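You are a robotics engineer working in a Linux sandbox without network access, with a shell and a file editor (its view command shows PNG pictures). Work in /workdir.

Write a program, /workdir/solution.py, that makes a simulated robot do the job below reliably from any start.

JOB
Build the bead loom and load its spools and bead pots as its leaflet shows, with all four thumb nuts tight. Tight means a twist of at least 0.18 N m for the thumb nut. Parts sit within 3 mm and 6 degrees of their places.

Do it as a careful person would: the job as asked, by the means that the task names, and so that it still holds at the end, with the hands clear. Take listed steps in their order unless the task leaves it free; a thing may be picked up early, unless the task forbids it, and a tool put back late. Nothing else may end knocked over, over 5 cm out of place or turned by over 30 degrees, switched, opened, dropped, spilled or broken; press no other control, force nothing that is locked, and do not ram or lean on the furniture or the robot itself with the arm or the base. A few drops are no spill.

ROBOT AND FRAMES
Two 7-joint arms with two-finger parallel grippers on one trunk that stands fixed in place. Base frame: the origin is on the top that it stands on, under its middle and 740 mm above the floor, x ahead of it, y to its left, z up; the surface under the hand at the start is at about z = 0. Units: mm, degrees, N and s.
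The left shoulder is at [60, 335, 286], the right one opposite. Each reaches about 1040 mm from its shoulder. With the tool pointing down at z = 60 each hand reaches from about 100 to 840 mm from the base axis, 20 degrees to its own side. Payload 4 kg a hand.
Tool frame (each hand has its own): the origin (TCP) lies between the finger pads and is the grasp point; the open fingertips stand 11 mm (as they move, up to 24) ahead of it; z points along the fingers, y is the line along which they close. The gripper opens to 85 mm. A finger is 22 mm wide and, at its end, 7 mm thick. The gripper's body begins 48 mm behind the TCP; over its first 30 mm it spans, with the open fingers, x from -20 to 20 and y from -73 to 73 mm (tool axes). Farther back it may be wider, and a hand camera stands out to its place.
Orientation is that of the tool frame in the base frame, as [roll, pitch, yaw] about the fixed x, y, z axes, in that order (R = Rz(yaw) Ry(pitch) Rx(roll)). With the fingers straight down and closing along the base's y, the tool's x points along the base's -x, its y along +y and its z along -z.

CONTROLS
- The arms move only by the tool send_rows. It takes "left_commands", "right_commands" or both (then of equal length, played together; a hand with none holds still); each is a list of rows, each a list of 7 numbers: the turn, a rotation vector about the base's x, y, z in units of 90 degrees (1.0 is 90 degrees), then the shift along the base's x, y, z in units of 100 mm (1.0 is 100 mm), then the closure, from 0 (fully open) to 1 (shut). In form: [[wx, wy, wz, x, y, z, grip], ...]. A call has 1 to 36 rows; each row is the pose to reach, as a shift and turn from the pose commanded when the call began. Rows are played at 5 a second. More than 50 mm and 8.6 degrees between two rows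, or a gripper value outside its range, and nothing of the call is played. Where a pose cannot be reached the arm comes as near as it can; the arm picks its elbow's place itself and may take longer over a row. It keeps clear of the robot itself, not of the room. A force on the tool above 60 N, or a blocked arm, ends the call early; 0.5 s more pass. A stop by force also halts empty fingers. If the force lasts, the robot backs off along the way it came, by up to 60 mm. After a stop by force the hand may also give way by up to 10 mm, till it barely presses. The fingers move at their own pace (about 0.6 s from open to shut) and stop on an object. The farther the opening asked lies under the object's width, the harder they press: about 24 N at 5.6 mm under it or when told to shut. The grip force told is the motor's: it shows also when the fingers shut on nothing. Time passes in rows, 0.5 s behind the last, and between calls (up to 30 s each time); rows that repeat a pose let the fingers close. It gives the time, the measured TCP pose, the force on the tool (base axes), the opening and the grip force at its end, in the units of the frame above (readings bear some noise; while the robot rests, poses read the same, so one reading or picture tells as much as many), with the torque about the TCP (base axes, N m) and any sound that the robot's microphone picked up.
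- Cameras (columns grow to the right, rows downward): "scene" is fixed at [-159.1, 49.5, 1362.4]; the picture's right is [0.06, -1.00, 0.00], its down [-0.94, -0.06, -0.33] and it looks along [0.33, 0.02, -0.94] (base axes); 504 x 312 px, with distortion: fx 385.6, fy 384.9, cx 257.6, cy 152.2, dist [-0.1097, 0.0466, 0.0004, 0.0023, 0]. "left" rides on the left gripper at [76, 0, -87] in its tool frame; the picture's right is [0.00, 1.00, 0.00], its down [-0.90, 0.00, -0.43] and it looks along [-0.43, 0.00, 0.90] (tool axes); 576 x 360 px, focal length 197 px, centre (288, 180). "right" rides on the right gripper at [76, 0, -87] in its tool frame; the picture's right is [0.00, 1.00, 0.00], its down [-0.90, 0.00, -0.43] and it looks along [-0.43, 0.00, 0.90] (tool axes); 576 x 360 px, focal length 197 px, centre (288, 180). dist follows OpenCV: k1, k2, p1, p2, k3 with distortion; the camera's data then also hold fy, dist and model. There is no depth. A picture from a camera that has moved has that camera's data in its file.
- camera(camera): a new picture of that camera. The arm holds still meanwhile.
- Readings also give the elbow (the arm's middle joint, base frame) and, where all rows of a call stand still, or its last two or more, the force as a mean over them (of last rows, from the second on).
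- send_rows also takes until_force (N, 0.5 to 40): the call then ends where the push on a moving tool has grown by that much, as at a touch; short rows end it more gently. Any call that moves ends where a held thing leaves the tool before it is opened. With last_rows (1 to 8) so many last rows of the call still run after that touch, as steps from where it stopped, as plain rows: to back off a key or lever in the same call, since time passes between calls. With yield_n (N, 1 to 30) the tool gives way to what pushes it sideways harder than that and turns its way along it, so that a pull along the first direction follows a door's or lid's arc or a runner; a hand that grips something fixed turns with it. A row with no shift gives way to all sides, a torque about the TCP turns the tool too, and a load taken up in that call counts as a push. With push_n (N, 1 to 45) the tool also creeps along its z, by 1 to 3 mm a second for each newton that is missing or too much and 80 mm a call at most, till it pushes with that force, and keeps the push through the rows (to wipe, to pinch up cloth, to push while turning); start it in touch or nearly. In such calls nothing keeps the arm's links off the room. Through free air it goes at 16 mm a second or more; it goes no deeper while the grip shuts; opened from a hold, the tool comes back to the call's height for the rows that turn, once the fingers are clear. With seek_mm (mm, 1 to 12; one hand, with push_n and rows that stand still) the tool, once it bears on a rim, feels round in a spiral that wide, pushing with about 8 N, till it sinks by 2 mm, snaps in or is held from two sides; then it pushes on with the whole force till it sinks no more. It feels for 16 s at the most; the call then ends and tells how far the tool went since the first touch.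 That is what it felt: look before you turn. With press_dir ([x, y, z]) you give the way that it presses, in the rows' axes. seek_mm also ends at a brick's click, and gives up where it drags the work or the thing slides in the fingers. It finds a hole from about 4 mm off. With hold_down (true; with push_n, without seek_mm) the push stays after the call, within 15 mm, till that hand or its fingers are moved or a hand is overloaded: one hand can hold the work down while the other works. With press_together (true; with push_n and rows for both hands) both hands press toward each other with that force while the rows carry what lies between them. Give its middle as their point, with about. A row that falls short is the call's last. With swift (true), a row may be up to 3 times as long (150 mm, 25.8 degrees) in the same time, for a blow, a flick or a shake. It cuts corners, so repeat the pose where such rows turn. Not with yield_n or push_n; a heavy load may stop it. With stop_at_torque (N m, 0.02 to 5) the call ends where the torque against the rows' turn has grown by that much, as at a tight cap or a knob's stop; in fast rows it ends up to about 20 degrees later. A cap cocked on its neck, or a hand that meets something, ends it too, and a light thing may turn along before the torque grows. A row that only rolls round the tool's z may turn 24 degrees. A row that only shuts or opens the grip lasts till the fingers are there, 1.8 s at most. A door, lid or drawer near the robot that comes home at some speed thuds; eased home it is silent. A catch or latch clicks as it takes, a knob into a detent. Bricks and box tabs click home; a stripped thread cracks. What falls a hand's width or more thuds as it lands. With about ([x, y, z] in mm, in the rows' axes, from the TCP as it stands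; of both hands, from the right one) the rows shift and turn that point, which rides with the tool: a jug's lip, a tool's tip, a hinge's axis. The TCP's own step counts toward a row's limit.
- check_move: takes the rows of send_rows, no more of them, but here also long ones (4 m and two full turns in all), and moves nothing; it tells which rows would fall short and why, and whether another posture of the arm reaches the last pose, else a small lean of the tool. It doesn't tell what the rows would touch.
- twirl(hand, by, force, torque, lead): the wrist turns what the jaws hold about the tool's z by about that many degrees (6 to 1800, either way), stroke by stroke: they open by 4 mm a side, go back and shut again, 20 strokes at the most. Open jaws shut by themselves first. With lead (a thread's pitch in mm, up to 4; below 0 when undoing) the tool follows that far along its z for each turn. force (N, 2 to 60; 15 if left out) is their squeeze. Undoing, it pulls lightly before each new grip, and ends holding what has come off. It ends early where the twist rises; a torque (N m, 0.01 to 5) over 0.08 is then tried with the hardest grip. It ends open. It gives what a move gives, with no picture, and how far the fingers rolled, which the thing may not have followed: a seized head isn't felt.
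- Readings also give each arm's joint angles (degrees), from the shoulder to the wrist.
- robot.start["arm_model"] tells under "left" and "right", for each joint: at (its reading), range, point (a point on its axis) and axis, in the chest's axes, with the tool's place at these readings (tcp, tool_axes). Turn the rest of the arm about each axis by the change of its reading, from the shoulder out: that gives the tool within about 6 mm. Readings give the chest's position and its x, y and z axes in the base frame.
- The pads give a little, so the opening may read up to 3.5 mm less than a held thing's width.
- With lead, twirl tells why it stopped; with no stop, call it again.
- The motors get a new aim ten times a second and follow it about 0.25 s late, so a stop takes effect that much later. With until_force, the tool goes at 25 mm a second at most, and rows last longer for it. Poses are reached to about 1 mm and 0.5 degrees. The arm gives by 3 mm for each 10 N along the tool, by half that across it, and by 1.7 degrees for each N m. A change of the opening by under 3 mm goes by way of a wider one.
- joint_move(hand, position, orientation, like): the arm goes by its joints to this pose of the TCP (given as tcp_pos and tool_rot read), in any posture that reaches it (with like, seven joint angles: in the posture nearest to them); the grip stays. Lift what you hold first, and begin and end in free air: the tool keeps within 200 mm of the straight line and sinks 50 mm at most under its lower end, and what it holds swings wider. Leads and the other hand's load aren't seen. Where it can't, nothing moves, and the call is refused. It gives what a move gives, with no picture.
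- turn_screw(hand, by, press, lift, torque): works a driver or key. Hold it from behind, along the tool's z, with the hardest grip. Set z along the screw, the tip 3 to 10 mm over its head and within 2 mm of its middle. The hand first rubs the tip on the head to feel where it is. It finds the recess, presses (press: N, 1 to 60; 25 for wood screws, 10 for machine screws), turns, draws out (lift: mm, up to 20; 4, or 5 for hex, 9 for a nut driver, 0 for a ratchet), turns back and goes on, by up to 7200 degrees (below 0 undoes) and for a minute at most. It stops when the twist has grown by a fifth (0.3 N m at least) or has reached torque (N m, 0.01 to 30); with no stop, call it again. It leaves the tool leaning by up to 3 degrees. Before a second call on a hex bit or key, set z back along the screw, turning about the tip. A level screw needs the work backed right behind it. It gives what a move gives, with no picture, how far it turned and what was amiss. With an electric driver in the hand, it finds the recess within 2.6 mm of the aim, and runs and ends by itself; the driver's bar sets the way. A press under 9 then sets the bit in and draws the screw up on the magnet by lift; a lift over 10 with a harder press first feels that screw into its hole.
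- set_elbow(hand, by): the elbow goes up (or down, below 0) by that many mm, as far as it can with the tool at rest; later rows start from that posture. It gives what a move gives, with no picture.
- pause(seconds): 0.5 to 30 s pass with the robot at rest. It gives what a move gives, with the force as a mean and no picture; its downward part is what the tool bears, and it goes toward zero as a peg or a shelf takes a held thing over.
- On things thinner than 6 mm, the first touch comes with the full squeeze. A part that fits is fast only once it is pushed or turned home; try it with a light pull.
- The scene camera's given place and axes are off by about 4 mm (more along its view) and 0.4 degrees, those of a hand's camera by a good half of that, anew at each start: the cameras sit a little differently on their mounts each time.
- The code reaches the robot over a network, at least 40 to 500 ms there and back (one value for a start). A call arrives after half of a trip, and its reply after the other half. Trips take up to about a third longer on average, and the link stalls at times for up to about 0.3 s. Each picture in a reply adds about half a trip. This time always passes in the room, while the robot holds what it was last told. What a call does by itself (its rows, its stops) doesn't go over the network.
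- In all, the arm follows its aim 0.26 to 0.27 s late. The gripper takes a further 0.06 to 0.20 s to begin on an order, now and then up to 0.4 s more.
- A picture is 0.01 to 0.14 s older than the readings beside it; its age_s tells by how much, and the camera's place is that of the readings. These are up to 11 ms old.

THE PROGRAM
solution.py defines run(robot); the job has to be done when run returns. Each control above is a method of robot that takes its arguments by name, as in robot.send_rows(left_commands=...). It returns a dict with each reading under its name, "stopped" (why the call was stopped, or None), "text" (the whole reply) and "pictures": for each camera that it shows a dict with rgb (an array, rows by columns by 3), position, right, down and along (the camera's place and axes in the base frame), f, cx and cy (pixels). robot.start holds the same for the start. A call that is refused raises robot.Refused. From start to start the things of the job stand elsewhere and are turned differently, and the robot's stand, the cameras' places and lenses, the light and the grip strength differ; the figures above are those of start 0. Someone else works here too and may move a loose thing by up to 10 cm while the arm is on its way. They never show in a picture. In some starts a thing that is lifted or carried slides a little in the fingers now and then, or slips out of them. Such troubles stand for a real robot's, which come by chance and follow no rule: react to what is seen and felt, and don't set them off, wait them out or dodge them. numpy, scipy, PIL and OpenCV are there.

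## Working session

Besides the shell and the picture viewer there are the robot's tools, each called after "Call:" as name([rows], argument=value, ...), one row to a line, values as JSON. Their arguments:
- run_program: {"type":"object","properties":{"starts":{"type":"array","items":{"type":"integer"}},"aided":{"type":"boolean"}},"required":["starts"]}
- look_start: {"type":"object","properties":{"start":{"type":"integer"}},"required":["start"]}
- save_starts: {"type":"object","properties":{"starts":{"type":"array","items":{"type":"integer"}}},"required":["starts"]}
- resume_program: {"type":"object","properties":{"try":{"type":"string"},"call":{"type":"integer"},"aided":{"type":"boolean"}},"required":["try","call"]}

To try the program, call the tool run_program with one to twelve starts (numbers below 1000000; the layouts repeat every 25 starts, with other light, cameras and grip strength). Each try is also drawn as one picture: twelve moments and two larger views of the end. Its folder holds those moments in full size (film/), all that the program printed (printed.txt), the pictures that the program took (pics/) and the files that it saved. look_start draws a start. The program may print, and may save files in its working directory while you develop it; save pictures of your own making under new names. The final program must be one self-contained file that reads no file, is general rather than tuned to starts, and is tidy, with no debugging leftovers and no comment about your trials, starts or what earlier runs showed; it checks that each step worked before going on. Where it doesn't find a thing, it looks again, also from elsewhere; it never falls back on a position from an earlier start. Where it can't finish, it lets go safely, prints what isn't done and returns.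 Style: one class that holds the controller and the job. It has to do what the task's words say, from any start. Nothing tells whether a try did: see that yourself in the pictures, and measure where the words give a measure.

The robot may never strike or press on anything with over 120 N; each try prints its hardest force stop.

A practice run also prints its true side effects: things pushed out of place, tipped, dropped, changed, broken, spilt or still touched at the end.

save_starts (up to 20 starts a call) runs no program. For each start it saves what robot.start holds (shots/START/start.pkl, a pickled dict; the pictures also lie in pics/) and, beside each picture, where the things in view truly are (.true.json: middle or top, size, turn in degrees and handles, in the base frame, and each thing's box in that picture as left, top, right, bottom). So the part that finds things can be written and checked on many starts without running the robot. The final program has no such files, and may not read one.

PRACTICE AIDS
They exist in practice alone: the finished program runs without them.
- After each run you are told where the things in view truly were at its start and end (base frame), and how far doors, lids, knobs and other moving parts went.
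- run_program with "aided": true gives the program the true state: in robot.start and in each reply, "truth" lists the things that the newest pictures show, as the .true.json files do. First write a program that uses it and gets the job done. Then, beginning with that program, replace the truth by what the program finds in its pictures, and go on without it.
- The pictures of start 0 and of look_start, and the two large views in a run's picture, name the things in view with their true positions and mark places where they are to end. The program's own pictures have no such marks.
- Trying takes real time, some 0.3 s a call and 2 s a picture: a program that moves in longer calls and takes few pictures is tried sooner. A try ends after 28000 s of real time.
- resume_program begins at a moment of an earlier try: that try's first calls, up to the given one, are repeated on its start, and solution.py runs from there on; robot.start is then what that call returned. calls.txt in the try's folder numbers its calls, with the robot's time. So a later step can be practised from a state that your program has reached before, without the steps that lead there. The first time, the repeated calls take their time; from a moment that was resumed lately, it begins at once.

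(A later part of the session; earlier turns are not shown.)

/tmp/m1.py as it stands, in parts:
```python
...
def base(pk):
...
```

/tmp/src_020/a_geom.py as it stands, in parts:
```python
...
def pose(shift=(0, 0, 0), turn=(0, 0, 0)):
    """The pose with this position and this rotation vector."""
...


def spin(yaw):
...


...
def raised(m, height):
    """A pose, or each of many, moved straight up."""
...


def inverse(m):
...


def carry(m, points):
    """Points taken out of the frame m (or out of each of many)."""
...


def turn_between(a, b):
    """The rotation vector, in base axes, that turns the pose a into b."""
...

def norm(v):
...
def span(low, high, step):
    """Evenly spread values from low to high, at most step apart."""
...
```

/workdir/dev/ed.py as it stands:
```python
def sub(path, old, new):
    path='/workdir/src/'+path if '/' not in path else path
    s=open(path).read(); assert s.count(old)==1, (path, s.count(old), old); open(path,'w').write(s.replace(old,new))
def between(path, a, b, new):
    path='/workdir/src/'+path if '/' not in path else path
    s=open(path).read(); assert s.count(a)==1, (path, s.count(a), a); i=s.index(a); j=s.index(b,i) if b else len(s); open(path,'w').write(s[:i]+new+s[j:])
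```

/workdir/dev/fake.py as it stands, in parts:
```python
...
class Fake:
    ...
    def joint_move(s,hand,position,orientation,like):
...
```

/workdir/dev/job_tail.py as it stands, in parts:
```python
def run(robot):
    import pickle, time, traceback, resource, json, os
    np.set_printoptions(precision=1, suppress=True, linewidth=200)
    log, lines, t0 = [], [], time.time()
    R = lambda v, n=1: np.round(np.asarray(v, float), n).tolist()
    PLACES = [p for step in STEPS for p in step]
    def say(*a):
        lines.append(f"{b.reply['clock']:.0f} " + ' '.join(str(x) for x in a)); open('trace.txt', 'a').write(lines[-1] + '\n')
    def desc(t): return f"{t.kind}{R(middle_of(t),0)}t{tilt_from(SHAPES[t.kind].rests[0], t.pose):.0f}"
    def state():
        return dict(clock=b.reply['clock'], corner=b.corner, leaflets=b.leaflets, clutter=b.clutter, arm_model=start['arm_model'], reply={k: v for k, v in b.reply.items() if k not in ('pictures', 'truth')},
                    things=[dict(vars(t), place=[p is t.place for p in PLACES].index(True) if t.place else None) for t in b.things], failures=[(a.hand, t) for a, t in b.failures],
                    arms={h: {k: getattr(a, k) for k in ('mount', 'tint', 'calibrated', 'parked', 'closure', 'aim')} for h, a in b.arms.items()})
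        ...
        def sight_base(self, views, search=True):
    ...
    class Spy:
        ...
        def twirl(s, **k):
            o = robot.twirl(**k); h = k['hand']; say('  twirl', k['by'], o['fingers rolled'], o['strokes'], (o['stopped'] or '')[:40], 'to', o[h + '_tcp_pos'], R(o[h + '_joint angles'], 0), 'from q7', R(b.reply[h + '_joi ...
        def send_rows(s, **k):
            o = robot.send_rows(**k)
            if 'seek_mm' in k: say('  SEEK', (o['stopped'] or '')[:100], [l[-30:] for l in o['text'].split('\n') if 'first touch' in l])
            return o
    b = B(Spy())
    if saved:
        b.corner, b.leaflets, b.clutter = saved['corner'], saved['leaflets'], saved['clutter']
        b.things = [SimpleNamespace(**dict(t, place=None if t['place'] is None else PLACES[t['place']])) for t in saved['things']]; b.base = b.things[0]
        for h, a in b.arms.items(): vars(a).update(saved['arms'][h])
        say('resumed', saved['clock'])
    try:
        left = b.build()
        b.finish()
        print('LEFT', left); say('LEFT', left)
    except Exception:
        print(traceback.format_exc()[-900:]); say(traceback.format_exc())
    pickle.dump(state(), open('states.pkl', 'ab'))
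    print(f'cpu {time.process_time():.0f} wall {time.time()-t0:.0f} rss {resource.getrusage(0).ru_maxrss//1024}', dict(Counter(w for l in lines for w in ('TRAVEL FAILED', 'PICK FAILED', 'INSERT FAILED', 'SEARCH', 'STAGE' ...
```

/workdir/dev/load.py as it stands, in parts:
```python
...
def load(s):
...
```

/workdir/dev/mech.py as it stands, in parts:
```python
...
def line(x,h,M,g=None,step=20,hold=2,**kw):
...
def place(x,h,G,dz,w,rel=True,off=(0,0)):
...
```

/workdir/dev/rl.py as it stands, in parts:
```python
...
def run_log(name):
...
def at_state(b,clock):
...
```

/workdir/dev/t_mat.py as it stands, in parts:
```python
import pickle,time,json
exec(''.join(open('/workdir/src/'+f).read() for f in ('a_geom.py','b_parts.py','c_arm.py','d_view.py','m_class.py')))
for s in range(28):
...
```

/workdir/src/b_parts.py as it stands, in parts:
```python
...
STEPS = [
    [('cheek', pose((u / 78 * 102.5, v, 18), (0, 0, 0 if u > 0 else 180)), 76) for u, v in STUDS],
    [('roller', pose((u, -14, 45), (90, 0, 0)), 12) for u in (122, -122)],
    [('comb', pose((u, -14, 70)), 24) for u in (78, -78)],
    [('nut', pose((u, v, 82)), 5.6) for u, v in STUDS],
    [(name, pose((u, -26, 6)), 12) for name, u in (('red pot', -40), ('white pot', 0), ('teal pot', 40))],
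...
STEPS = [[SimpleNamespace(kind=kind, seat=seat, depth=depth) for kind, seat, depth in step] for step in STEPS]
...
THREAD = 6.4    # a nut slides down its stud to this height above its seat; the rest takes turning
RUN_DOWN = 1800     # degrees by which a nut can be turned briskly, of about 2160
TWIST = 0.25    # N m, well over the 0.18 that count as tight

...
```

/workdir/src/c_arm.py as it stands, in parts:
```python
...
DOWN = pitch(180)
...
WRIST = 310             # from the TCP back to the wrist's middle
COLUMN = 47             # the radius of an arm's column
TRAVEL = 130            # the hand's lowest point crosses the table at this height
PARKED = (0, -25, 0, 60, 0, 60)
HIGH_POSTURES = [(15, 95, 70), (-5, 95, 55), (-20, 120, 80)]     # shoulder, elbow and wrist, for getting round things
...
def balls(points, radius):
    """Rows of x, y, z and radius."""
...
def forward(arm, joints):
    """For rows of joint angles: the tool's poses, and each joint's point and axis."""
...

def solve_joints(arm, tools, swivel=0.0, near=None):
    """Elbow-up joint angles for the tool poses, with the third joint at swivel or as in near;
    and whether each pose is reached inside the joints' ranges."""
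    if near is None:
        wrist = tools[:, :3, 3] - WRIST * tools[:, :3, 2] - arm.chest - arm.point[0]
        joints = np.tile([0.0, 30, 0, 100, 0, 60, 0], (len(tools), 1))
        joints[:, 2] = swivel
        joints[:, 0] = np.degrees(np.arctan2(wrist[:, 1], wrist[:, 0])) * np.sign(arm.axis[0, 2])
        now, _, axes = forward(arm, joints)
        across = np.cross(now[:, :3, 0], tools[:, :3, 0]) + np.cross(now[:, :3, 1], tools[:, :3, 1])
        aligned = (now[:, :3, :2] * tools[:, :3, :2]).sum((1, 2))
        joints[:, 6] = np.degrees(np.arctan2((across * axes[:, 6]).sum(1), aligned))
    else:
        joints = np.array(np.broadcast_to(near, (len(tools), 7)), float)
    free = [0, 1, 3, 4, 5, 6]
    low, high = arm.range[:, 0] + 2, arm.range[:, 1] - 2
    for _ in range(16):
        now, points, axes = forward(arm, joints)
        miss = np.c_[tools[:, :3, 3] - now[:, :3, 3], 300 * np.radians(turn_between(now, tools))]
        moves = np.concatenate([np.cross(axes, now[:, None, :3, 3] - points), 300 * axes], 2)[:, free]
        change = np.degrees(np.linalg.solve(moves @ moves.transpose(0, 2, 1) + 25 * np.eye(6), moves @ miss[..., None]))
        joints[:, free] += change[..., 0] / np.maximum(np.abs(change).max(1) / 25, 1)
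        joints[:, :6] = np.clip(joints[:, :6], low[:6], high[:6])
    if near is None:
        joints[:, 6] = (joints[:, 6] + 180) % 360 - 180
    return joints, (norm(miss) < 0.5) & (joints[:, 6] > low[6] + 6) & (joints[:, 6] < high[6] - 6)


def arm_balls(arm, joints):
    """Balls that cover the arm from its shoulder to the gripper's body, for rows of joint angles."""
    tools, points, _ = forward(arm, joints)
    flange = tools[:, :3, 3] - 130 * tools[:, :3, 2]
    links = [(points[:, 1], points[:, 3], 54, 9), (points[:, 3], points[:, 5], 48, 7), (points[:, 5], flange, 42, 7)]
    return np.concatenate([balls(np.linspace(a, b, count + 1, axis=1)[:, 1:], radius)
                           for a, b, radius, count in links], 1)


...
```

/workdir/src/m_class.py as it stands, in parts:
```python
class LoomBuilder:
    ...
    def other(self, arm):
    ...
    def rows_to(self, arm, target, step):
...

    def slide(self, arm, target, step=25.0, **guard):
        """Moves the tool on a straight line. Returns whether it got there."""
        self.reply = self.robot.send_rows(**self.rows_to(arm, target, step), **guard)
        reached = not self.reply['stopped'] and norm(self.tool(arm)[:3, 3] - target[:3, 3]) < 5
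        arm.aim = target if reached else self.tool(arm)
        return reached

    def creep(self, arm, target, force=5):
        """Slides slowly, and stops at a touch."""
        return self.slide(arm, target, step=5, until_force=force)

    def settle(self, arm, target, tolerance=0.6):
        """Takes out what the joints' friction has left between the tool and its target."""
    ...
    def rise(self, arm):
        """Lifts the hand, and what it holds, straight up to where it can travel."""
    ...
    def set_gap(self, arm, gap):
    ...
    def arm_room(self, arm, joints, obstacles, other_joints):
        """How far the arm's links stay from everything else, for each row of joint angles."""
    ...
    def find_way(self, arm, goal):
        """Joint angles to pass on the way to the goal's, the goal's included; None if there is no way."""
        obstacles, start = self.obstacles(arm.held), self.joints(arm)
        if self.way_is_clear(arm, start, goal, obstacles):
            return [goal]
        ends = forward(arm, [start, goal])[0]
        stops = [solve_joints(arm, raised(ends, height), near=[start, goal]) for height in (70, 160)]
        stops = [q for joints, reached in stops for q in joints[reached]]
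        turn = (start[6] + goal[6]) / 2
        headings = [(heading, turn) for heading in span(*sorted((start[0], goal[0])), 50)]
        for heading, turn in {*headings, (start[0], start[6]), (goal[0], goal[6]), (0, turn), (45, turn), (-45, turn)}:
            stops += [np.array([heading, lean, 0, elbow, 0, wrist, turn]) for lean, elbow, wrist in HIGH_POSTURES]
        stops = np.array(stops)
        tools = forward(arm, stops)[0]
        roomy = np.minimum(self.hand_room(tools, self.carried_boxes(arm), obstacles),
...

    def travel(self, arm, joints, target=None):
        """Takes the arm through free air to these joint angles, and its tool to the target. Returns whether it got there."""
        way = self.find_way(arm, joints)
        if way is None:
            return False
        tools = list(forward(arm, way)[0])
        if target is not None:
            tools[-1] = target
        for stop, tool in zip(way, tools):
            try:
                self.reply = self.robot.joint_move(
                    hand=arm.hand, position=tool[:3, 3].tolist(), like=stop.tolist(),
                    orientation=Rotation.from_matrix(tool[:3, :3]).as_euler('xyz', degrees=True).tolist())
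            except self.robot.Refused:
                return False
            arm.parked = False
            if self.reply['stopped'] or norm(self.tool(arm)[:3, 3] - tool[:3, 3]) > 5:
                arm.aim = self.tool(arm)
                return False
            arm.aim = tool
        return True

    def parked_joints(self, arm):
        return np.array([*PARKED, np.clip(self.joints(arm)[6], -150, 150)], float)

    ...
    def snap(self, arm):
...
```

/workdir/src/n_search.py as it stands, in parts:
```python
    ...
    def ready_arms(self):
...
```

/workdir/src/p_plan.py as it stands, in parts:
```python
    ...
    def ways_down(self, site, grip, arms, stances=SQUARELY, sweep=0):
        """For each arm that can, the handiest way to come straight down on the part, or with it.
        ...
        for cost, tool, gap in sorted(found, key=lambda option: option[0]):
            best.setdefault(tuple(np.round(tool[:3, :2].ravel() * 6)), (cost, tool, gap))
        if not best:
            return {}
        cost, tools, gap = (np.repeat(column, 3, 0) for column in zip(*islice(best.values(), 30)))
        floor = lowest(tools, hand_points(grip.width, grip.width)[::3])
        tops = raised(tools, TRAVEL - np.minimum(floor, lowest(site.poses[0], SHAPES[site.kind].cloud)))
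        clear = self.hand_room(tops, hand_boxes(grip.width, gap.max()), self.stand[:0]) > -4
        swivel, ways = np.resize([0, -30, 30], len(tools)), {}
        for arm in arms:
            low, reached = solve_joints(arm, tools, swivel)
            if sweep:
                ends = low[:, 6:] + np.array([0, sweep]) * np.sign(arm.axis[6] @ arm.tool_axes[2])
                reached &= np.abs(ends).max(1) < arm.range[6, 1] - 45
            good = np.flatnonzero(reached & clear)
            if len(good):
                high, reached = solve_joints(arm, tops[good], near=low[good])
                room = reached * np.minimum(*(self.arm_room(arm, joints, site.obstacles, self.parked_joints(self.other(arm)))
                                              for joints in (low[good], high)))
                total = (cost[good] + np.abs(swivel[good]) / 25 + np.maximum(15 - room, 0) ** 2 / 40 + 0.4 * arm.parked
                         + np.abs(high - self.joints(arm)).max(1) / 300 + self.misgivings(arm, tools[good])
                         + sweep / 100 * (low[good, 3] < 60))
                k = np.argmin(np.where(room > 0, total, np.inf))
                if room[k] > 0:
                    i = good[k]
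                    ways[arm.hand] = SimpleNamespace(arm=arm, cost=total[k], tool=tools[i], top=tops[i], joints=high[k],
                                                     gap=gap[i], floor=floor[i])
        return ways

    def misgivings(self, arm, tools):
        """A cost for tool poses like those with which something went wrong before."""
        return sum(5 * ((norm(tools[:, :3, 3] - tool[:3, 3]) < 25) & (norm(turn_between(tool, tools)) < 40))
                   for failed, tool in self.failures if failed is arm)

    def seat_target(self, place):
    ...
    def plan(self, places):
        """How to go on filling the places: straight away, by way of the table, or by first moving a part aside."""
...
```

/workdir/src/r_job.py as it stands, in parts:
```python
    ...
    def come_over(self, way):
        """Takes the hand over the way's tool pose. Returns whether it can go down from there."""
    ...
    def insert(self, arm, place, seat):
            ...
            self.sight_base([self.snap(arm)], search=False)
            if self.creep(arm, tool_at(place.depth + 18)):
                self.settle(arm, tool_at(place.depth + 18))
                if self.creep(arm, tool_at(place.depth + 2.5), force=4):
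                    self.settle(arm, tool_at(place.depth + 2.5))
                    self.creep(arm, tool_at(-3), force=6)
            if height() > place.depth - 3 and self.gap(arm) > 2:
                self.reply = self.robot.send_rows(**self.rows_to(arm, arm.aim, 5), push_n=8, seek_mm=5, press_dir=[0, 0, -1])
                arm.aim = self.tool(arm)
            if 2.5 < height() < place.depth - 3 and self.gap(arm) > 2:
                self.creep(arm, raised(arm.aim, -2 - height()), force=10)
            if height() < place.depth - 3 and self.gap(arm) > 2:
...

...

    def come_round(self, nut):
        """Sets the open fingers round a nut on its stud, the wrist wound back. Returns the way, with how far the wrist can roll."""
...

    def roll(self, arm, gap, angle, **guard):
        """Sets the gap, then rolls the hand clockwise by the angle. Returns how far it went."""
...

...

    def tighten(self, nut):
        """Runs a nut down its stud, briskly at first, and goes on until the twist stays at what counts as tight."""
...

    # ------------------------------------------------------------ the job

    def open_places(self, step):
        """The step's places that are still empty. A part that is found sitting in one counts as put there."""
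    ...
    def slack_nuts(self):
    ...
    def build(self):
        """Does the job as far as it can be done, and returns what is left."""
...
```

```bash
cd /workdir; cp -r src /tmp/src_022; cat > dev/x1.py <<'EOF'
exec(open('/workdir/dev/ed.py').read())
between('c_arm.py', "def solve_joints(", "def arm_balls(", '''def approach(arm, joints, tools, free, rounds):
    """The joint angles, brought toward the tool poses with the least change of the free joints;
    and whether each pose is reached inside the joints' ranges."""
    joints = np.array(np.broadcast_to(joints, (len(tools), 7)), float)
    low, high = arm.range[:, 0] + (2, 2, 2, 23, 2, 2, 8), arm.range[:, 1] - (2, 2, 2, 2, 2, 2, 8)
    for _ in range(rounds):
        now, points, axes = forward(arm, joints)
        miss = np.c_[tools[:, :3, 3] - now[:, :3, 3], 300 * np.radians(turn_between(now, tools))]
        moves = np.concatenate([np.cross(axes, now[:, None, :3, 3] - points), 300 * axes], 2)[:, free]
        change = np.degrees(moves @ np.linalg.solve(moves.transpose(0, 2, 1) @ moves + 25 * np.eye(6), miss[..., None]))
        joints[:, free] += change[..., 0] / np.maximum(np.abs(change).max(1) / 25, 1)
        joints[:, :6] = np.clip(joints[:, :6], low[:6], high[:6])
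    return joints, (norm(miss) < 0.5) & (joints[:, 6] > low[6]) & (joints[:, 6] < high[6])


def solve_joints(arm, tools, swivel=0.0):
    """Elbow-up joint angles for the tool poses, with the third joint at swivel; and whether each pose is reached."""
    wrist = tools[:, :3, 3] - WRIST * tools[:, :3, 2] - arm.chest - arm.point[0]
    joints = np.tile([0.0, 30, 0, 100, 0, 60, 0], (len(tools), 1))
    joints[:, 2] = swivel
    joints[:, 0] = np.degrees(np.arctan2(wrist[:, 1], wrist[:, 0])) * np.sign(arm.axis[0, 2])
    now, _, axes = forward(arm, joints)
    across = np.cross(now[:, :3, 0], tools[:, :3, 0]) + np.cross(now[:, :3, 1], tools[:, :3, 1])
    aligned = (now[:, :3, :2] * tools[:, :3, :2]).sum((1, 2))
    joints[:, 6] = np.degrees(np.arctan2((across * axes[:, 6]).sum(1), aligned))
    joints = approach(arm, joints, tools, BUT_SWIVEL, 14)[0]
    joints[:, 6] = (joints[:, 6] + 180) % 360 - 180
    return approach(arm, joints, tools, BUT_SWIVEL, 1)


def follow(arm, joints, path):
    """Where the arm's own choice of posture takes the joints along a path of tool poses; and whether it gets there."""
    for tools in path:
        joints = approach(arm, joints, tools, ALL_JOINTS, 1)[0]
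    return approach(arm, joints, path[-1], ALL_JOINTS, 3)


''')
sub('c_arm.py', "PARKED = (", "ALL_JOINTS, BUT_SWIVEL = [0, 1, 2, 3, 4, 5, 6], [0, 1, 3, 4, 5, 6]\nPARKED = (")
sub('c_arm.py', '''                           for a, b, radius, count in links], 1)''', '''                           for a, b, radius, count in links] + [balls(points[:, 3:4], ELBOW)], 1)''')
sub('c_arm.py', "TRAVEL = 130", "ELBOW = 76              # and of its elbow\nTRAVEL = 130")
sub('m_class.py', "solve_joints(arm, raised(ends, height), near=[start, goal])", "approach(arm, [start, goal], raised(ends, height), BUT_SWIVEL, 10)")
between('m_class.py', "    def travel(", "    def parked_joints(", '''    def swing(self, arm, joints, tool):
        """Moves the joints straight to the tool pose, in the posture nearest to these angles. Returns whether it got there."""
        try:
            self.reply = self.robot.joint_move(
                hand=arm.hand, position=tool[:3, 3].tolist(), like=joints.tolist(),
                orientation=Rotation.from_matrix(tool[:3, :3]).as_euler('xyz', degrees=True).tolist())
        except self.robot.Refused:
            return False
        arm.parked = False
        return self.arrived(arm, tool)

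    def travel(self, arm, joints, target=None):
        """Takes the arm through free air to these joint angles, and its tool to the target. Returns whether it got there."""
        way = self.find_way(arm, joints)
        if way is None:
            return False
        tools = list(forward(arm, way)[0])
        if target is not None:
            tools[-1] = target
        return all(self.swing(arm, stop, tool) for stop, tool in zip(way, tools))

''')
between('m_class.py', "    def slide(", "    def creep(", '''    def arrived(self, arm, target):
        """Whether the last move ended at its target; if not, the next one starts from where the tool is."""
        reached = not self.reply['stopped'] and norm(self.tool(arm)[:3, 3] - target[:3, 3]) < 5
        arm.aim = target if reached else self.tool(arm)
        return reached

    def slide(self, arm, target, step=25.0, **guard):
        """Moves the tool on a straight line. Returns whether it got there."""
        self.reply = self.robot.send_rows(**self.rows_to(arm, target, step), **guard)
        return self.arrived(arm, target)

''')
between('p_plan.py', "        swivel, ways = ", "    def misgivings(", '''        swivel, ways = np.resize([0, -30, 30], len(tools)), {}
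        for arm in arms:
            high, reached = solve_joints(arm, tops, swivel)
            good = np.flatnonzero(reached & clear)
            if not len(good):
                continue
            high = high[good]
            low, reached = follow(arm, high, np.linspace(tops[good], tools[good], 6)[1:])
            postures = [high, low]
            if sweep:
                reached &= np.abs(low[:, 6] + sweep * arm.clockwise) < arm.range[6, 1] - 8
                postures.append(follow(arm, low, [tools[good] @ spin(angle) for angle in span(15, STROKE + 30, 15)])[0])
            room = reached * np.min([self.arm_room(arm, joints, site.obstacles, self.parked_joints(self.other(arm)))
                                     for joints in postures], 0)
            total = (cost[good] + np.abs(swivel[good]) / 25 + np.maximum(15 - room, 0) ** 2 / 40 + 0.4 * arm.parked
                     + np.abs(high - self.joints(arm)).max(1) / 300 + self.misgivings(arm, tools[good])
                     + np.maximum(45 - high[:, 3], 0) / 10 + sweep / 100 * (low[:, 3] < 60))
            k = np.argmin(np.where(room > 0, total, np.inf))
            if room[k] > 0:
                i = good[k]
                ways[arm.hand] = SimpleNamespace(arm=arm, cost=total[k], tool=tools[i], top=tops[i], joints=high[k],
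                                                 gap=gap[i], floor=floor[i])
        return ways

''')
sub('p_plan.py', '''        return sum(5 * ((norm(tools[:, :3, 3] - tool[:3, 3]) < 25) & (norm(turn_between(tool, tools)) < 40))
                   for failed, tool in self.failures if failed is arm)''', '''        return 6 * sum((norm(tools[:, :3, 3] - tool[:3, 3]) < 25) & (norm(turn_between(tool, tools)) < 40)
                       for failed, tool in self.failures if failed is arm) ** 2''')
sub('m_class.py', "        arm.aim = self.tool(arm)\n        return arm\n", "        arm.clockwise = np.sign(arm.axis[6] @ arm.tool_axes[2])\n        arm.aim = self.tool(arm)\n        return arm\n")
sub('b_parts.py', "RUN_DOWN = 1800     # degrees by which a nut can be turned briskly, of about 2160\n", "RUN_DOWN = 1980     # degrees by which a nut can be turned briskly, of about 2160\nSTROKE = 70     # degrees a time, for the rest\n")
between('r_job.py', "    def come_round(", "    # ------------------------------------------------------------ the job", '''    # ------------------------------------------------------------ the thumb nuts

    def come_round(self, nut):
        """Sets the open fingers round a nut on its stud, the wrist wound back. Returns the way, with how far the wrist can roll."""
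        grip = SimpleNamespace(tool=pose((0, 0, 33.6 - THREAD)) @ DOWN, held=np.zeros(3), width=25.7)
        for _ in range(5):
            site, before = self.site(nut, self.seat_target(nut.place).poses), self.base.pose
            for sweep in (285, 200, STROKE + 30):
                ways = self.ways_down(site, grip, self.ready_arms(), [(13, 0, 0, 0)], sweep)
                if ways:
                    break
            else:
                break
            way = min(ways.values(), key=lambda w: w.cost)
            arm, way.sweep = way.arm, sweep
            if not self.come_over(way):
                continue
            self.set_gap(arm, way.gap)
            if self.sight_base([self.snap(arm)]) and norm(carry(self.base.pose - before, nut.place.seat[None, :3, 3]))[0] < 8:
                way.tool = self.base.pose @ inverse(before) @ way.tool
                if self.creep(arm, way.tool):
                    self.settle(arm, way.tool)
                    return way
                self.failures.append((arm, way.tool))
                self.rise(arm)
        return None

    def spin_wrist(self, arm, angle):
        """Rolls the hand clockwise by its last joint alone, so that the arm and the fingers' middle stay still."""
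        return self.swing(arm, self.joints(arm) + angle * arm.clockwise * np.eye(7)[6], arm.aim @ spin(angle))

    def run_down(self, way, nut):
        """Spins a nut most of the way down its stud, held so lightly that the fingers slip if it binds.
        Returns whether all went well."""
        arm = way.arm
        while nut.turned < RUN_DOWN:
            angle = min(way.sweep, RUN_DOWN - nut.turned)
            self.set_gap(arm, LIGHT_GRIP)
            if not self.spin_wrist(arm, angle):
                return False
            nut.turned += angle
            binds = abs(self.reply[arm.hand + '_wrist_torque'][2]) > TWIST / 3
            self.set_gap(arm, way.gap)
            if not self.spin_wrist(arm, -angle):
                return False
            if binds:
                break
        return True

    def draw_tight(self, way, nut):
        """Turns a nut on in short strokes until the twist stays at what counts as tight."""
        arm, stops = way.arm, 0
        for _ in range(12):
            self.reply = self.robot.twirl(hand=arm.hand, by=STROKE, force=15, torque=TWIST)
            arm.aim, rolled, stopped = self.tool(arm), self.reply['fingers rolled'], self.reply['stopped'] or ''
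            nut.turned += rolled
            stops = stops + 1 if 'twist' in stopped else 0
            nut.tight = stops > 1 and rolled < 30
            if nut.tight or (stopped and not stops):
                return
            arm.closure = float(1 - way.gap / 85)
            if not self.slide(arm, way.tool):
                return
            self.settle(arm, way.tool, 1.2)

    def tighten(self, nut):
        way = self.come_round(nut)
        if way is None:
            return
        if self.run_down(way, nut):
            self.draw_tight(way, nut)
        self.set_gap(way.arm, way.gap)
        self.creep(way.arm, raised(way.arm.aim, 20), force=10)
        self.rise(way.arm)
        nut.pose = self.base.pose @ raised(nut.place.seat, max(THREAD - nut.turned / 340, 0))

''')
sub('b_parts.py', "TWIST = 0.25", "LIGHT_GRIP = 23     # the gap to ask for on a nut that is being spun\nTWIST = 0.25")
# dev tail
between('/workdir/dev/job_tail.py', "        def roll(self", "        def tighten(", '''        def spin_wrist(self, arm, angle):
            h = arm.hand; c, g, f = self.reply['clock'], self.gap(arm), self.reply[h + '_grasp_force']; r = super().spin_wrist(arm, angle)
            if not r or VERBOSE or (angle > 0 and (self.rolls % 6 == 0 or abs(self.reply[h + '_wrist_torque'][2]) > 0.04)): say('  spin', h, R(angle, 0), r, f"{self.reply['clock'] - c:.1f}s", (self.reply['stopped'] or '')[:90], R(self.tool(arm)[:3, 3]), R(self.joints(arm), 0), 'F', self.reply[h + '_wrist_force'], 'T', self.reply[h + '_wrist_torque'][2], 'gap', g, self.gap(arm), 'grip', f, self.reply[h + '_grasp_force'])
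            self.rolls += angle > 0
            return r
''')
sub('/workdir/dev/job_tail.py', "        def send_rows(s, **k):", '''        def joint_move(s, **k):
            try: return robot.joint_move(**k)
            except robot.Refused as e: say('  REFUSED', str(e)[:300], R(k['position'], 0), R(k['like'], 0)); raise
        def send_rows(s, **k):''')
sub('/workdir/dev/job_tail.py', "    log, lines, t0 = [], [], time.time()\n", "    log, lines, t0 = [], [], time.time(); OPT = json.load(open('/workdir/dev/opt.json')); VERBOSE = OPT.get('verbose')\n")
sub('/workdir/dev/job_tail.py', "        left = b.build()\n", "        if 'steps' in OPT: globals()['STEPS_DONE'] = STEPS[:OPT['steps']]; b.do_step = lambda step, f=b.do_step: any(step is s for s in STEPS_DONE) and f(step)\n        left = b.build()\n")
EOF
python3 dev/x1.py; echo '{"verbose":1,"steps":4}' > dev/opt.json; echo /workdir/runs/022_start1 > dev/resume.txt; bash dev/build.sh dev/job_tail.py; cat > dev/w4.py <<'EOF'
exec(open('/workdir/dev/rl.py').read())
b=run_log('022_start0'); at_state(b,436)
t=time.time(); p=b.plan(b.open_places(STEPS[1])); print(time.time()-t,p.take.arm.hand,p.cost,p.take.joints)
b=run_log('022_start1'); print([s['clock'] for s in b.states])
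for s in b.states:
    at_state(b,s['clock'])
    for nut in b.slack_nuts():
        grip = SimpleNamespace(tool=pose((0, 0, 33.6 - THREAD)) @ DOWN, held=np.zeros(3), width=25.7)
        site=b.site(nut,b.seat_target(nut.place).poses); t=time.time()
        w=b.ways_down(site,grip,b.ready_arms(),[(13,0,0,0)],285); print(s['clock'],time.time()-t,{h:(x.cost,x.joints,x.tool[:3,3]) for h,x in w.items()})
EOF
python3 dev/w4.py; grep -n "^\(9[0-9][0-9]\|1[0-4][0-9][0-9]\) " runs/022_start1/trace.txt | cut -c1-150 | head -30
```

```text
2010 /workdir/solution.py
3.732652425765991 left 7.26811926398638 [ 17.16  15.03  30.   124.43 -30.02  49.16  30.63]
[131.7, 200.8, 263.5, 322.8, 383.7, 429.0, 481.3, 533.0, 581.3, 635.7, 670.9, 821.4, 864.5, 1004.4, 1010.5, 1010.5, 1064.7, 1265.2, 1324.6, 1371.2, 1695.7]
670.9 0.22239971160888672 {'left': (np.float64(1.6761983081516525), array([  31.82,   20.97,    0.  ,  111.45,    0.01,   47.58, -121.86]), array([384.45, 127.04, 115.6 ])), 'right': (np.float64(1.0117710840715128), array([ 54.49,  41.17,   0.  ,  74.42,  -0.  ,  64.39, 125.53]), array([384.45, 127.04, 115.6 ]))}
864.5 0.20064711570739746 {'left': (np.float64(1.7011197242822649), array([  39.36,   14.03,    0.  ,  122.3 ,    0.01,   43.68, -129.34]), array([305.84, 126.53, 115.6 ])), 'right': (np.float64(0.44465193243351153), array([ 61.55,  36.04,   0.  ,  84.42,  -0.  ,  59.54, 118.4 ]), array([305.84, 126.53, 115.6 ]))}
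1064.7 0.19429612159729004 {'left': (np.float64(0.7428635054099794), array([   8.1 ,   15.27,    0.  ,  120.45,    0.01,   44.28, -128.46]), array([386.83, 282.08, 115.6 ])), 'right': (np.float64(6.006285496022455), array([ 61.79,  64.42,   0.  ,  25.71,  -0.  ,  89.86, 118.55]), array([386.83, 282.08, 115.6 ]))}
1371.2 0.19318771362304688 {'left': (np.float64(1.1322863272681272), array([  10.57,    6.15,    0.  ,  132.91,    0.01,   40.93, -130.99]), array([306.59, 282.58, 115.6 ])), 'right': (np.float64(3.7922615557295063), array([ 67.96,  56.37,   0.  ,  43.17,  -0.  ,  80.45, 127.44]), array([306.59, 282.58, 115.6 ]))}
1695.7 0.1938183307647705 {'left': (np.float64(1.0841086082260598), array([  10.58,    6.15,    0.  ,  132.91,    0.01,   40.93, -131.03]), array([306.56, 282.56, 115.6 ])), 'right': (np.float64(4.192348389810474), array([ 67.96,  56.37,   0.  ,  43.18,  -0.  ,  80.44, 127.48]), array([306.56, 282.56, 115.6 ]))}
34:914   roll right 225.0 225.0  [304.2, 125.8, 114.7] [96.0, 54.0, 66.0, 89.0, -51.0, 71.0, -67.0] F [-2.7, -2.9, 0.2] T 0.02 gap 23.9
35:948   twirl 205 205.0 2  to [309.4, 124.3, 115.4] [62.0, 39.0, 2.0, 88.0, -1.0, 53.0, -85.0] from q7 79.0
36:963   twirl 205 194.0 3 the twist at the wrist rose to the torqu to [307.7, 125.3, 115.9] [44.0, 43.0, -30.0, 86.0, 23.0, 57.0, -42.0] from q7 77.0
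37:988   twirl 205 1.0 2 the twist at the wrist rose to the torqu to [306.1, 125.4, 115.2] [26.0, 66.0, -79.0, 86.0, 64.0, 82.0, 63.0] from q7 71.0
38:1004   tight 2200.0
39:1004 PLAN nut[132.0, 370.0, 8.0]t0 right c9=g1+5+3 t30/30 gap37 seat[-78.0, 26.0] 1s w1297
40:1010   TRAVEL FAILED right [25.0, -5.0, -1.0, 95.0, -0.0, 55.0, -9.0] [71.0, 66.0, 0.0, 30.0, -30.0, 87.0, -84.0]  way True
41:1010   PICK FAILED
42:1010 PLAN nut[132.0, 370.0, 8.0]t0 right c14=g1+10+2 t30/30 gap37 seat[-78.0, -54.0] 4s w1304
43:1010   TRAVEL FAILED right [25.0, -5.0, -1.0, 95.0, -0.0, 55.0, -9.0] [71.0, 66.0, 0.0, 30.0, -30.0, 87.0, -84.0]  way True
44:1010   PICK FAILED
45:1010 PLAN nut[132.0, 370.0, 8.0]t0 left c13=g1+6+6 t45/45 gap43 seat[-78.0, 26.0] 4s w1309
46:1049   base True [1.7, -1.3] 0.45
47:1065   seen seat_part 74 0.39=0.66x0.35 n78 [0.2, 0.1] 0.0
48:1080   roll left 225.0 153.0 stopped in row 11 (left hand): the arm was blocked (upper arm on something outside); the c [386.6, 282.3, 115.8] [-36.
49:1086   twirl 205 205.0 2  to [386.6, 283.4, 115.5] [6.0, 20.0, -4.0, 125.0, 4.0, 34.0, 102.0] from q7 -40.0
50:1101   twirl 205 205.0 2  to [387.1, 283.2, 116.2] [9.0, 20.0, 1.0, 125.0, 1.0, 35.0, 105.0] from q7 -34.0
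51:1116   twirl 205 205.0 2  to [387.5, 283.7, 115.8] [5.0, 20.0, -4.0, 124.0, 4.0, 35.0, 102.0] from q7 -40.0
52:1131   twirl 205 205.0 2  to [387.1, 284.0, 115.9] [8.0, 20.0, -0.0, 125.0, 1.0, 35.0, 106.0] from q7 -35.0
53:1146   twirl 205 205.0 2  to [387.5, 283.2, 115.8] [8.0, 20.0, -0.0, 124.0, 1.0, 35.0, 106.0] from q7 -35.0
54:1161   twirl 205 205.0 2  to [387.2, 283.8, 116.1] [7.0, 20.0, -1.0, 124.0, 1.0, 35.0, 106.0] from q7 -35.0
55:1176   twirl 205 205.0 2  to [387.8, 285.1, 116.2] [6.0, 20.0, -1.0, 124.0, 1.0, 35.0, 106.0] from q7 -35.0
56:1193   twirl 205 205.0 2  to [387.3, 284.3, 116.1] [7.0, 20.0, -2.0, 124.0, 1.0, 35.0, 106.0] from q7 -35.0
57:1209   twirl 205 205.0 2  to [387.8, 285.0, 116.0] [7.0, 20.0, -1.0, 124.0, 1.0, 35.0, 106.0] from q7 -35.0
58:1226   twirl 205 194.0 3 the twist at the wrist rose to the torqu to [387.2, 282.6, 115.5] [40.0, 23.0, 42.0, 126.0, -25.0, 39.0, 73.0] from q7 -34
59:1249   twirl 205 11.0 2 the twist at the wrist rose to the torqu to [386.8, 282.7, 115.0] [62.0, 46.0, 85.0, 126.0, -54.0, 62.0, -26.0] from q7 -35
60:1265   tight 2203.2
61:1265 PLAN nut[180.0, 262.0, 12.0]t90 right c18=g0+3+3 t0/33 gap43 STAGE 4s w1632
62:1325   SEARCH [259.0, -28.0] 28 views 78-80 gone [] new [] moved []
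63:1325 PLAN nut[260.0, -30.0, 10.0]t53 right c4=g0+2+2 t23/30 gap43 seat[-78.0, -54.0] 0s w1684
```

```bash
cd /workdir; grep -n " 106[3-5]\.[0-9] s" runs/022_start1/calls.txt
```

```text
441:441 1064.7 s send_rows
442:442 1065.0 s camera
```

Call:
resume_program(try="runs/022_start1", call=441, aided=true)

```text
start 1: the program ran to its end; ended at 1728 s after 138 calls; force stops 0; side effects: none; picture: runs/023_start1/film.png
truly, at the start (base frame, mm): loom base middle [359.0, 205.0, 47.0], turned -90.0 degrees; loom cheek middle [212.0, 472.0, 26.0], turned 0.0 degrees; loom cheek middle [73.0, 149.0, 26.0], turned -2.0 degrees; loom cheek middle [186.0, -46.0, 26.0], turned -76.0 degrees; loom cheek middle [263.0, -13.0, 26.0], turned 27.0 degrees; warp roller middle [332.0, 385.0, 12.0], turned -84.0 degrees; comb bar middle [361.0, 468.0, 10.0], turned 38.0 degrees; spool pin middle [264.0, 307.0, 31.0], turned 76.0 degrees; warp roller middle [451.0, -69.0, 12.0], turned -33.0 degrees; comb bar middle [109.0, 23.0, 10.0], turned -25.0 degrees; spool pin middle [473.0, 121.0, 31.0], turned 56.0 degrees; blue thread spool middle [468.0, 24.0, 18.0], turned 75.0 degrees; yellow thread spool middle [467.0, 164.0, 18.0], turned -171.0 degrees; red bead pot middle [356.0, -53.0, 16.0], turned -178.0 degrees; white bead pot middle [473.0, 462.0, 16.0], turned -42.0 degrees; teal bead pot middle [485.0, 223.0, 16.0], turned 9.0 degrees
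truly, at the end (base frame, mm): loom base middle [361.0, 204.0, 47.0], turned -90.0 degrees; loom cheek middle [386.0, 306.0, 44.0], turned 91.0 degrees; loom cheek middle [307.0, 306.0, 44.0], turned 90.0 degrees; loom cheek middle [388.0, 102.0, 44.0], turned -90.0 degrees; loom cheek middle [307.0, 102.0, 44.0], turned -90.0 degrees; warp roller middle [347.0, 325.0, 44.0], turned 90.0 degrees; comb bar middle [348.0, 125.0, 79.0], turned -90.0 degrees; spool pin middle [264.0, 307.0, 31.0], turned 76.0 degrees; warp roller middle [349.0, 82.0, 44.0], turned -90.0 degrees; comb bar middle [346.0, 281.0, 79.0], turned -90.0 degrees; spool pin middle [473.0, 121.0, 31.0], turned 56.0 degrees; blue thread spool middle [468.0, 24.0, 18.0], turned 75.0 degrees; yellow thread spool middle [467.0, 164.0, 18.0], turned -171.0 degrees; red bead pot middle [356.0, -53.0, 16.0], turned -178.0 degrees; white bead pot middle [473.0, 462.0, 16.0], turned -42.0 degrees; teal bead pot middle [485.0, 223.0, 16.0], turned 9.0 degrees
LEFT ['a red pot is not in its place', 'a white pot is not in its place', 'a teal pot is not in its place', 'a pin is not in its place', 'a pin is not in its place', 'a blue spool is not in its place', 'a yellow spool is not in its place', 'a thumb nut is not tight']
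cpu 8 wall 612 rss 139 {'STAGE': 1, 'SEARCH': 1}
```

```bash
cd /workdir; cat runs/023_start1/trace.txt | cut -c1-220
```

```text
1060 resumed 1064.7
1089   spin left 285.0 True 15.2s  [387.3, 281.8, 115.3] [7.0, 20.0, -2.0, 124.0, 1.0, 36.0, 156.0] F [0.1, -0.4, 0.2] T -0.02 gap 25.4 25.3 grip 8.3 7.0
1106   spin left -285.0 True 15.3s  [386.9, 282.0, 115.4] [6.0, 20.0, -2.0, 124.0, 2.0, 36.0, -130.0] F [-0.8, -0.8, 0.2] T -0.01 gap 39.1 39.1 grip 0.1 0.1
1124   spin left 285.0 True 16.0s  [386.5, 281.9, 114.8] [6.0, 21.0, -2.0, 124.0, 2.0, 36.0, 155.0] F [-0.1, 0.4, -1.0] T 0.02 gap 26.1 26.1 grip 8.2 8.0
1141   spin left -285.0 True 15.3s  [387.1, 282.2, 115.6] [7.0, 20.0, -2.0, 124.0, 1.0, 36.0, -129.0] F [0.9, -0.6, -0.4] T 0.03 gap 38.5 38.5 grip 0.0 0.0
1159   spin left 285.0 True 16.1s  [386.5, 281.8, 115.6] [5.0, 20.0, -4.0, 124.0, 2.0, 36.0, 154.0] F [0.0, -0.1, -1.1] T 0.02 gap 24.9 24.3 grip 6.3 6.0
1177   spin left -285.0 True 15.2s  [386.6, 281.7, 115.4] [7.0, 20.0, -1.0, 124.0, 1.0, 36.0, -129.0] F [1.1, -0.9, 0.2] T -0.02 gap 39.0 39.0 grip 0.0 0.1
1194   spin left 285.0 True 15.3s  [386.7, 281.9, 115.2] [6.0, 20.0, -2.0, 124.0, 1.0, 36.0, 155.0] F [0.8, -0.4, -0.8] T 0.0 gap 26.0 24.2 grip 8.6 3.0
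1210   spin left -285.0 True 15.3s  [387.0, 282.1, 115.6] [6.0, 20.0, -2.0, 124.0, 2.0, 36.0, -130.0] F [0.8, 0.3, 0.3] T -0.01 gap 38.6 38.6 grip 0.1 0.1
1227   spin left 285.0 True 15.2s  [386.8, 282.0, 115.2] [6.0, 20.0, -2.0, 124.0, 1.0, 35.0, 156.0] F [0.5, 0.7, -0.3] T 0.01 gap 25.4 23.8 grip 7.9 1.9
1244   spin left -285.0 True 15.3s  [386.9, 281.9, 115.7] [6.0, 20.0, -2.0, 124.0, 2.0, 36.0, -130.0] F [-0.1, -0.6, 0.4] T -0.04 gap 38.8 38.8 grip 0.1 0.1
1260   spin left 285.0 True 15.3s  [387.0, 282.0, 115.2] [5.0, 21.0, -4.0, 124.0, 2.0, 36.0, 155.0] F [-0.2, -0.5, 0.7] T 0.02 gap 25.5 23.9 grip 8.5 2.6
1277   spin left -285.0 True 15.3s  [387.0, 282.3, 115.6] [7.0, 20.0, -2.0, 124.0, 1.0, 36.0, -129.0] F [-0.9, 0.0, -0.1] T 0.0 gap 39.2 38.9 grip 0.1 0.1
1293   spin left 270.0 True 14.4s  [386.8, 282.0, 115.2] [3.0, 21.0, -6.0, 124.0, 3.0, 36.0, 138.0] F [1.0, -1.1, 1.0] T -0.04 gap 25.3 23.7 grip 8.4 2.5
1309   spin left -270.0 True 14.5s  [387.1, 282.2, 115.4] [5.0, 20.0, -4.0, 124.0, 2.0, 36.0, -130.0] F [0.2, -0.4, -0.1] T -0.01 gap 38.9 38.9 grip 0.1 0.0
1309   twirl 70 70.0 2  to [386.9, 281.8, 116.0] [-1.0, 21.0, -12.0, 124.0, 7.0, 36.0, -66.0] from q7 -130.0
1320   twirl 70 70.0 2  to [387.4, 282.6, 115.1] [6.0, 21.0, -3.0, 124.0, 2.0, 36.0, -60.0] from q7 -123.0
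1332   twirl 70 70.0 2  to [386.7, 281.8, 116.4] [11.0, 20.0, 3.0, 124.0, -2.0, 36.0, -56.0] from q7 -118.0
1343   twirl 70 70.0 2  to [386.6, 281.2, 115.3] [15.0, 20.0, 8.0, 124.0, -4.0, 36.0, -54.0] from q7 -114.0
1355   twirl 70 57.0 2 the twist at the wrist rose to the torqu to [387.2, 282.4, 116.4] [21.0, 20.0, 17.0, 124.0, -10.0, 37.0, -78.0] from q7 -111.0
1373   twirl 70 1.0 2 the twist at the wrist rose to the torqu to [386.9, 282.5, 115.2] [29.0, 21.0, 27.0, 125.0, -16.0, 37.0, -109.0] from q7 -111.0
1390   tight 2318.0
1390 PLAN nut[180.0, 262.0, 12.0]t90 right c18=g0+3+3 t0/33 gap43 STAGE 4s w338
1431   slide set_down the force on the tool changed  miss [-1.3, -0.1, 0.9] F [0.2, 0.6, -0.2] gap 24.1
1446   SEARCH [259.0, -28.0] 28 views 3-5 gone [] new [] moved ['nut[258.0, -31.0, 12.0]t57>nut[259.0, -31.0, 10.0]t53']
1446 PLAN nut[259.0, -31.0, 10.0]t53 right c5=g0+3+2 t23/30 gap43 seat[-78.0, -54.0] 0s w371
1488   seen seat_part 9 0.79=0.82x0.93 n49 [0.1, -0.3] 0.0
1522   spin left 285.0 True 16.0s  [306.6, 281.4, 114.6] [8.0, 13.0, -4.0, 137.0, 1.0, 30.0, 122.0] F [0.9, 0.7, -2.6] T 0.02 gap 25.5 25.5 grip 8.2 8.1
1540   spin left -285.0 True 15.3s  [306.6, 281.5, 115.2] [9.0, 13.0, -3.0, 137.0, 1.0, 30.0, -163.0] F [-0.6, 0.0, -0.5] T -0.03 gap 39.3 39.3 grip 0.0 0.0
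1556   spin left 285.0 True 15.3s  [306.6, 281.6, 115.1] [8.0, 13.0, -3.0, 137.0, 1.0, 30.0, 122.0] F [0.0, -0.9, 0.4] T 0.0 gap 23.8 23.8 grip 1.3 4.0
1573   spin left -285.0 True 15.3s  [306.7, 281.2, 115.2] [9.0, 13.0, -2.0, 137.0, 2.0, 30.0, -163.0] F [-0.4, 0.4, 0.5] T 0.03 gap 38.9 38.9 grip 0.1 0.1
1590   spin left 285.0 True 15.3s  [306.2, 281.2, 115.4] [9.0, 13.0, -2.0, 137.0, 0.0, 30.0, 123.0] F [-0.3, 0.5, -0.1] T 0.0 gap 25.8 24.1 grip 8.6 1.8
1606   spin left -285.0 True 15.3s  [306.7, 281.6, 115.2] [10.0, 13.0, -1.0, 137.0, 1.0, 30.0, -162.0] F [0.6, -1.0, 1.0] T 0.04 gap 39.1 38.7 grip 0.0 0.1
1623   spin left 285.0 True 15.3s  [306.4, 281.4, 115.2] [9.0, 13.0, -2.0, 137.0, 1.0, 30.0, 122.0] F [0.2, -0.4, 0.1] T -0.01 gap 25.4 23.9 grip 8.2 2.2
1640   spin left -285.0 True 15.3s  [306.7, 281.6, 115.5] [10.0, 13.0, -1.0, 137.0, 0.0, 30.0, -162.0] F [0.1, 0.6, 0.4] T 0.01 gap 38.7 38.7 grip 0.1 0.1
1657   spin left 285.0 True 15.3s  [306.2, 281.9, 115.3] [9.0, 13.0, -2.0, 137.0, 0.0, 30.0, 123.0] F [-0.2, -0.2, 0.8] T 0.01 gap 25.6 24.0 grip 8.4 2.3
1673   spin left -285.0 True 15.3s  [306.5, 281.7, 115.5] [11.0, 13.0, -0.0, 137.0, 0.0, 30.0, -161.0] F [-0.8, 0.5, -0.2] T -0.02 gap 38.6 38.6 grip 0.1 0.1
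1690   spin left 285.0 True 15.3s  [306.2, 281.8, 115.5] [8.0, 13.0, -3.0, 137.0, 1.0, 30.0, 123.0] F [0.0, -0.1, -0.2] T 0.04 gap 25.6 24.0 grip 8.7 2.3
1707   spin left -285.0 True 15.3s  [306.3, 281.8, 115.5] [9.0, 13.0, -2.0, 137.0, 0.0, 30.0, -162.0] F [0.0, -0.2, -0.9] T 0.01 gap 38.7 38.7 grip 0.1 0.1
1718   spin left 270.0 False 9.8s stopped (left hand): the held thing left the tool; the commanded pose is now the measured  [306.4, 281.5, 115.6] [6.0, 13.0, -5.0, 137.0, 2.0, 30.0, 26.0] F [0.2, -0.9, 0.0] T -0.05 gap 
1722   NOT TIGHT 1710.0
1728 LEFT ['a red pot is not in its place', 'a white pot is not in its place', 'a teal pot is not in its place', 'a pin is not in its place', 'a pin is not in its place', 'a blue spool is not in its place', 'a yellow spo
```

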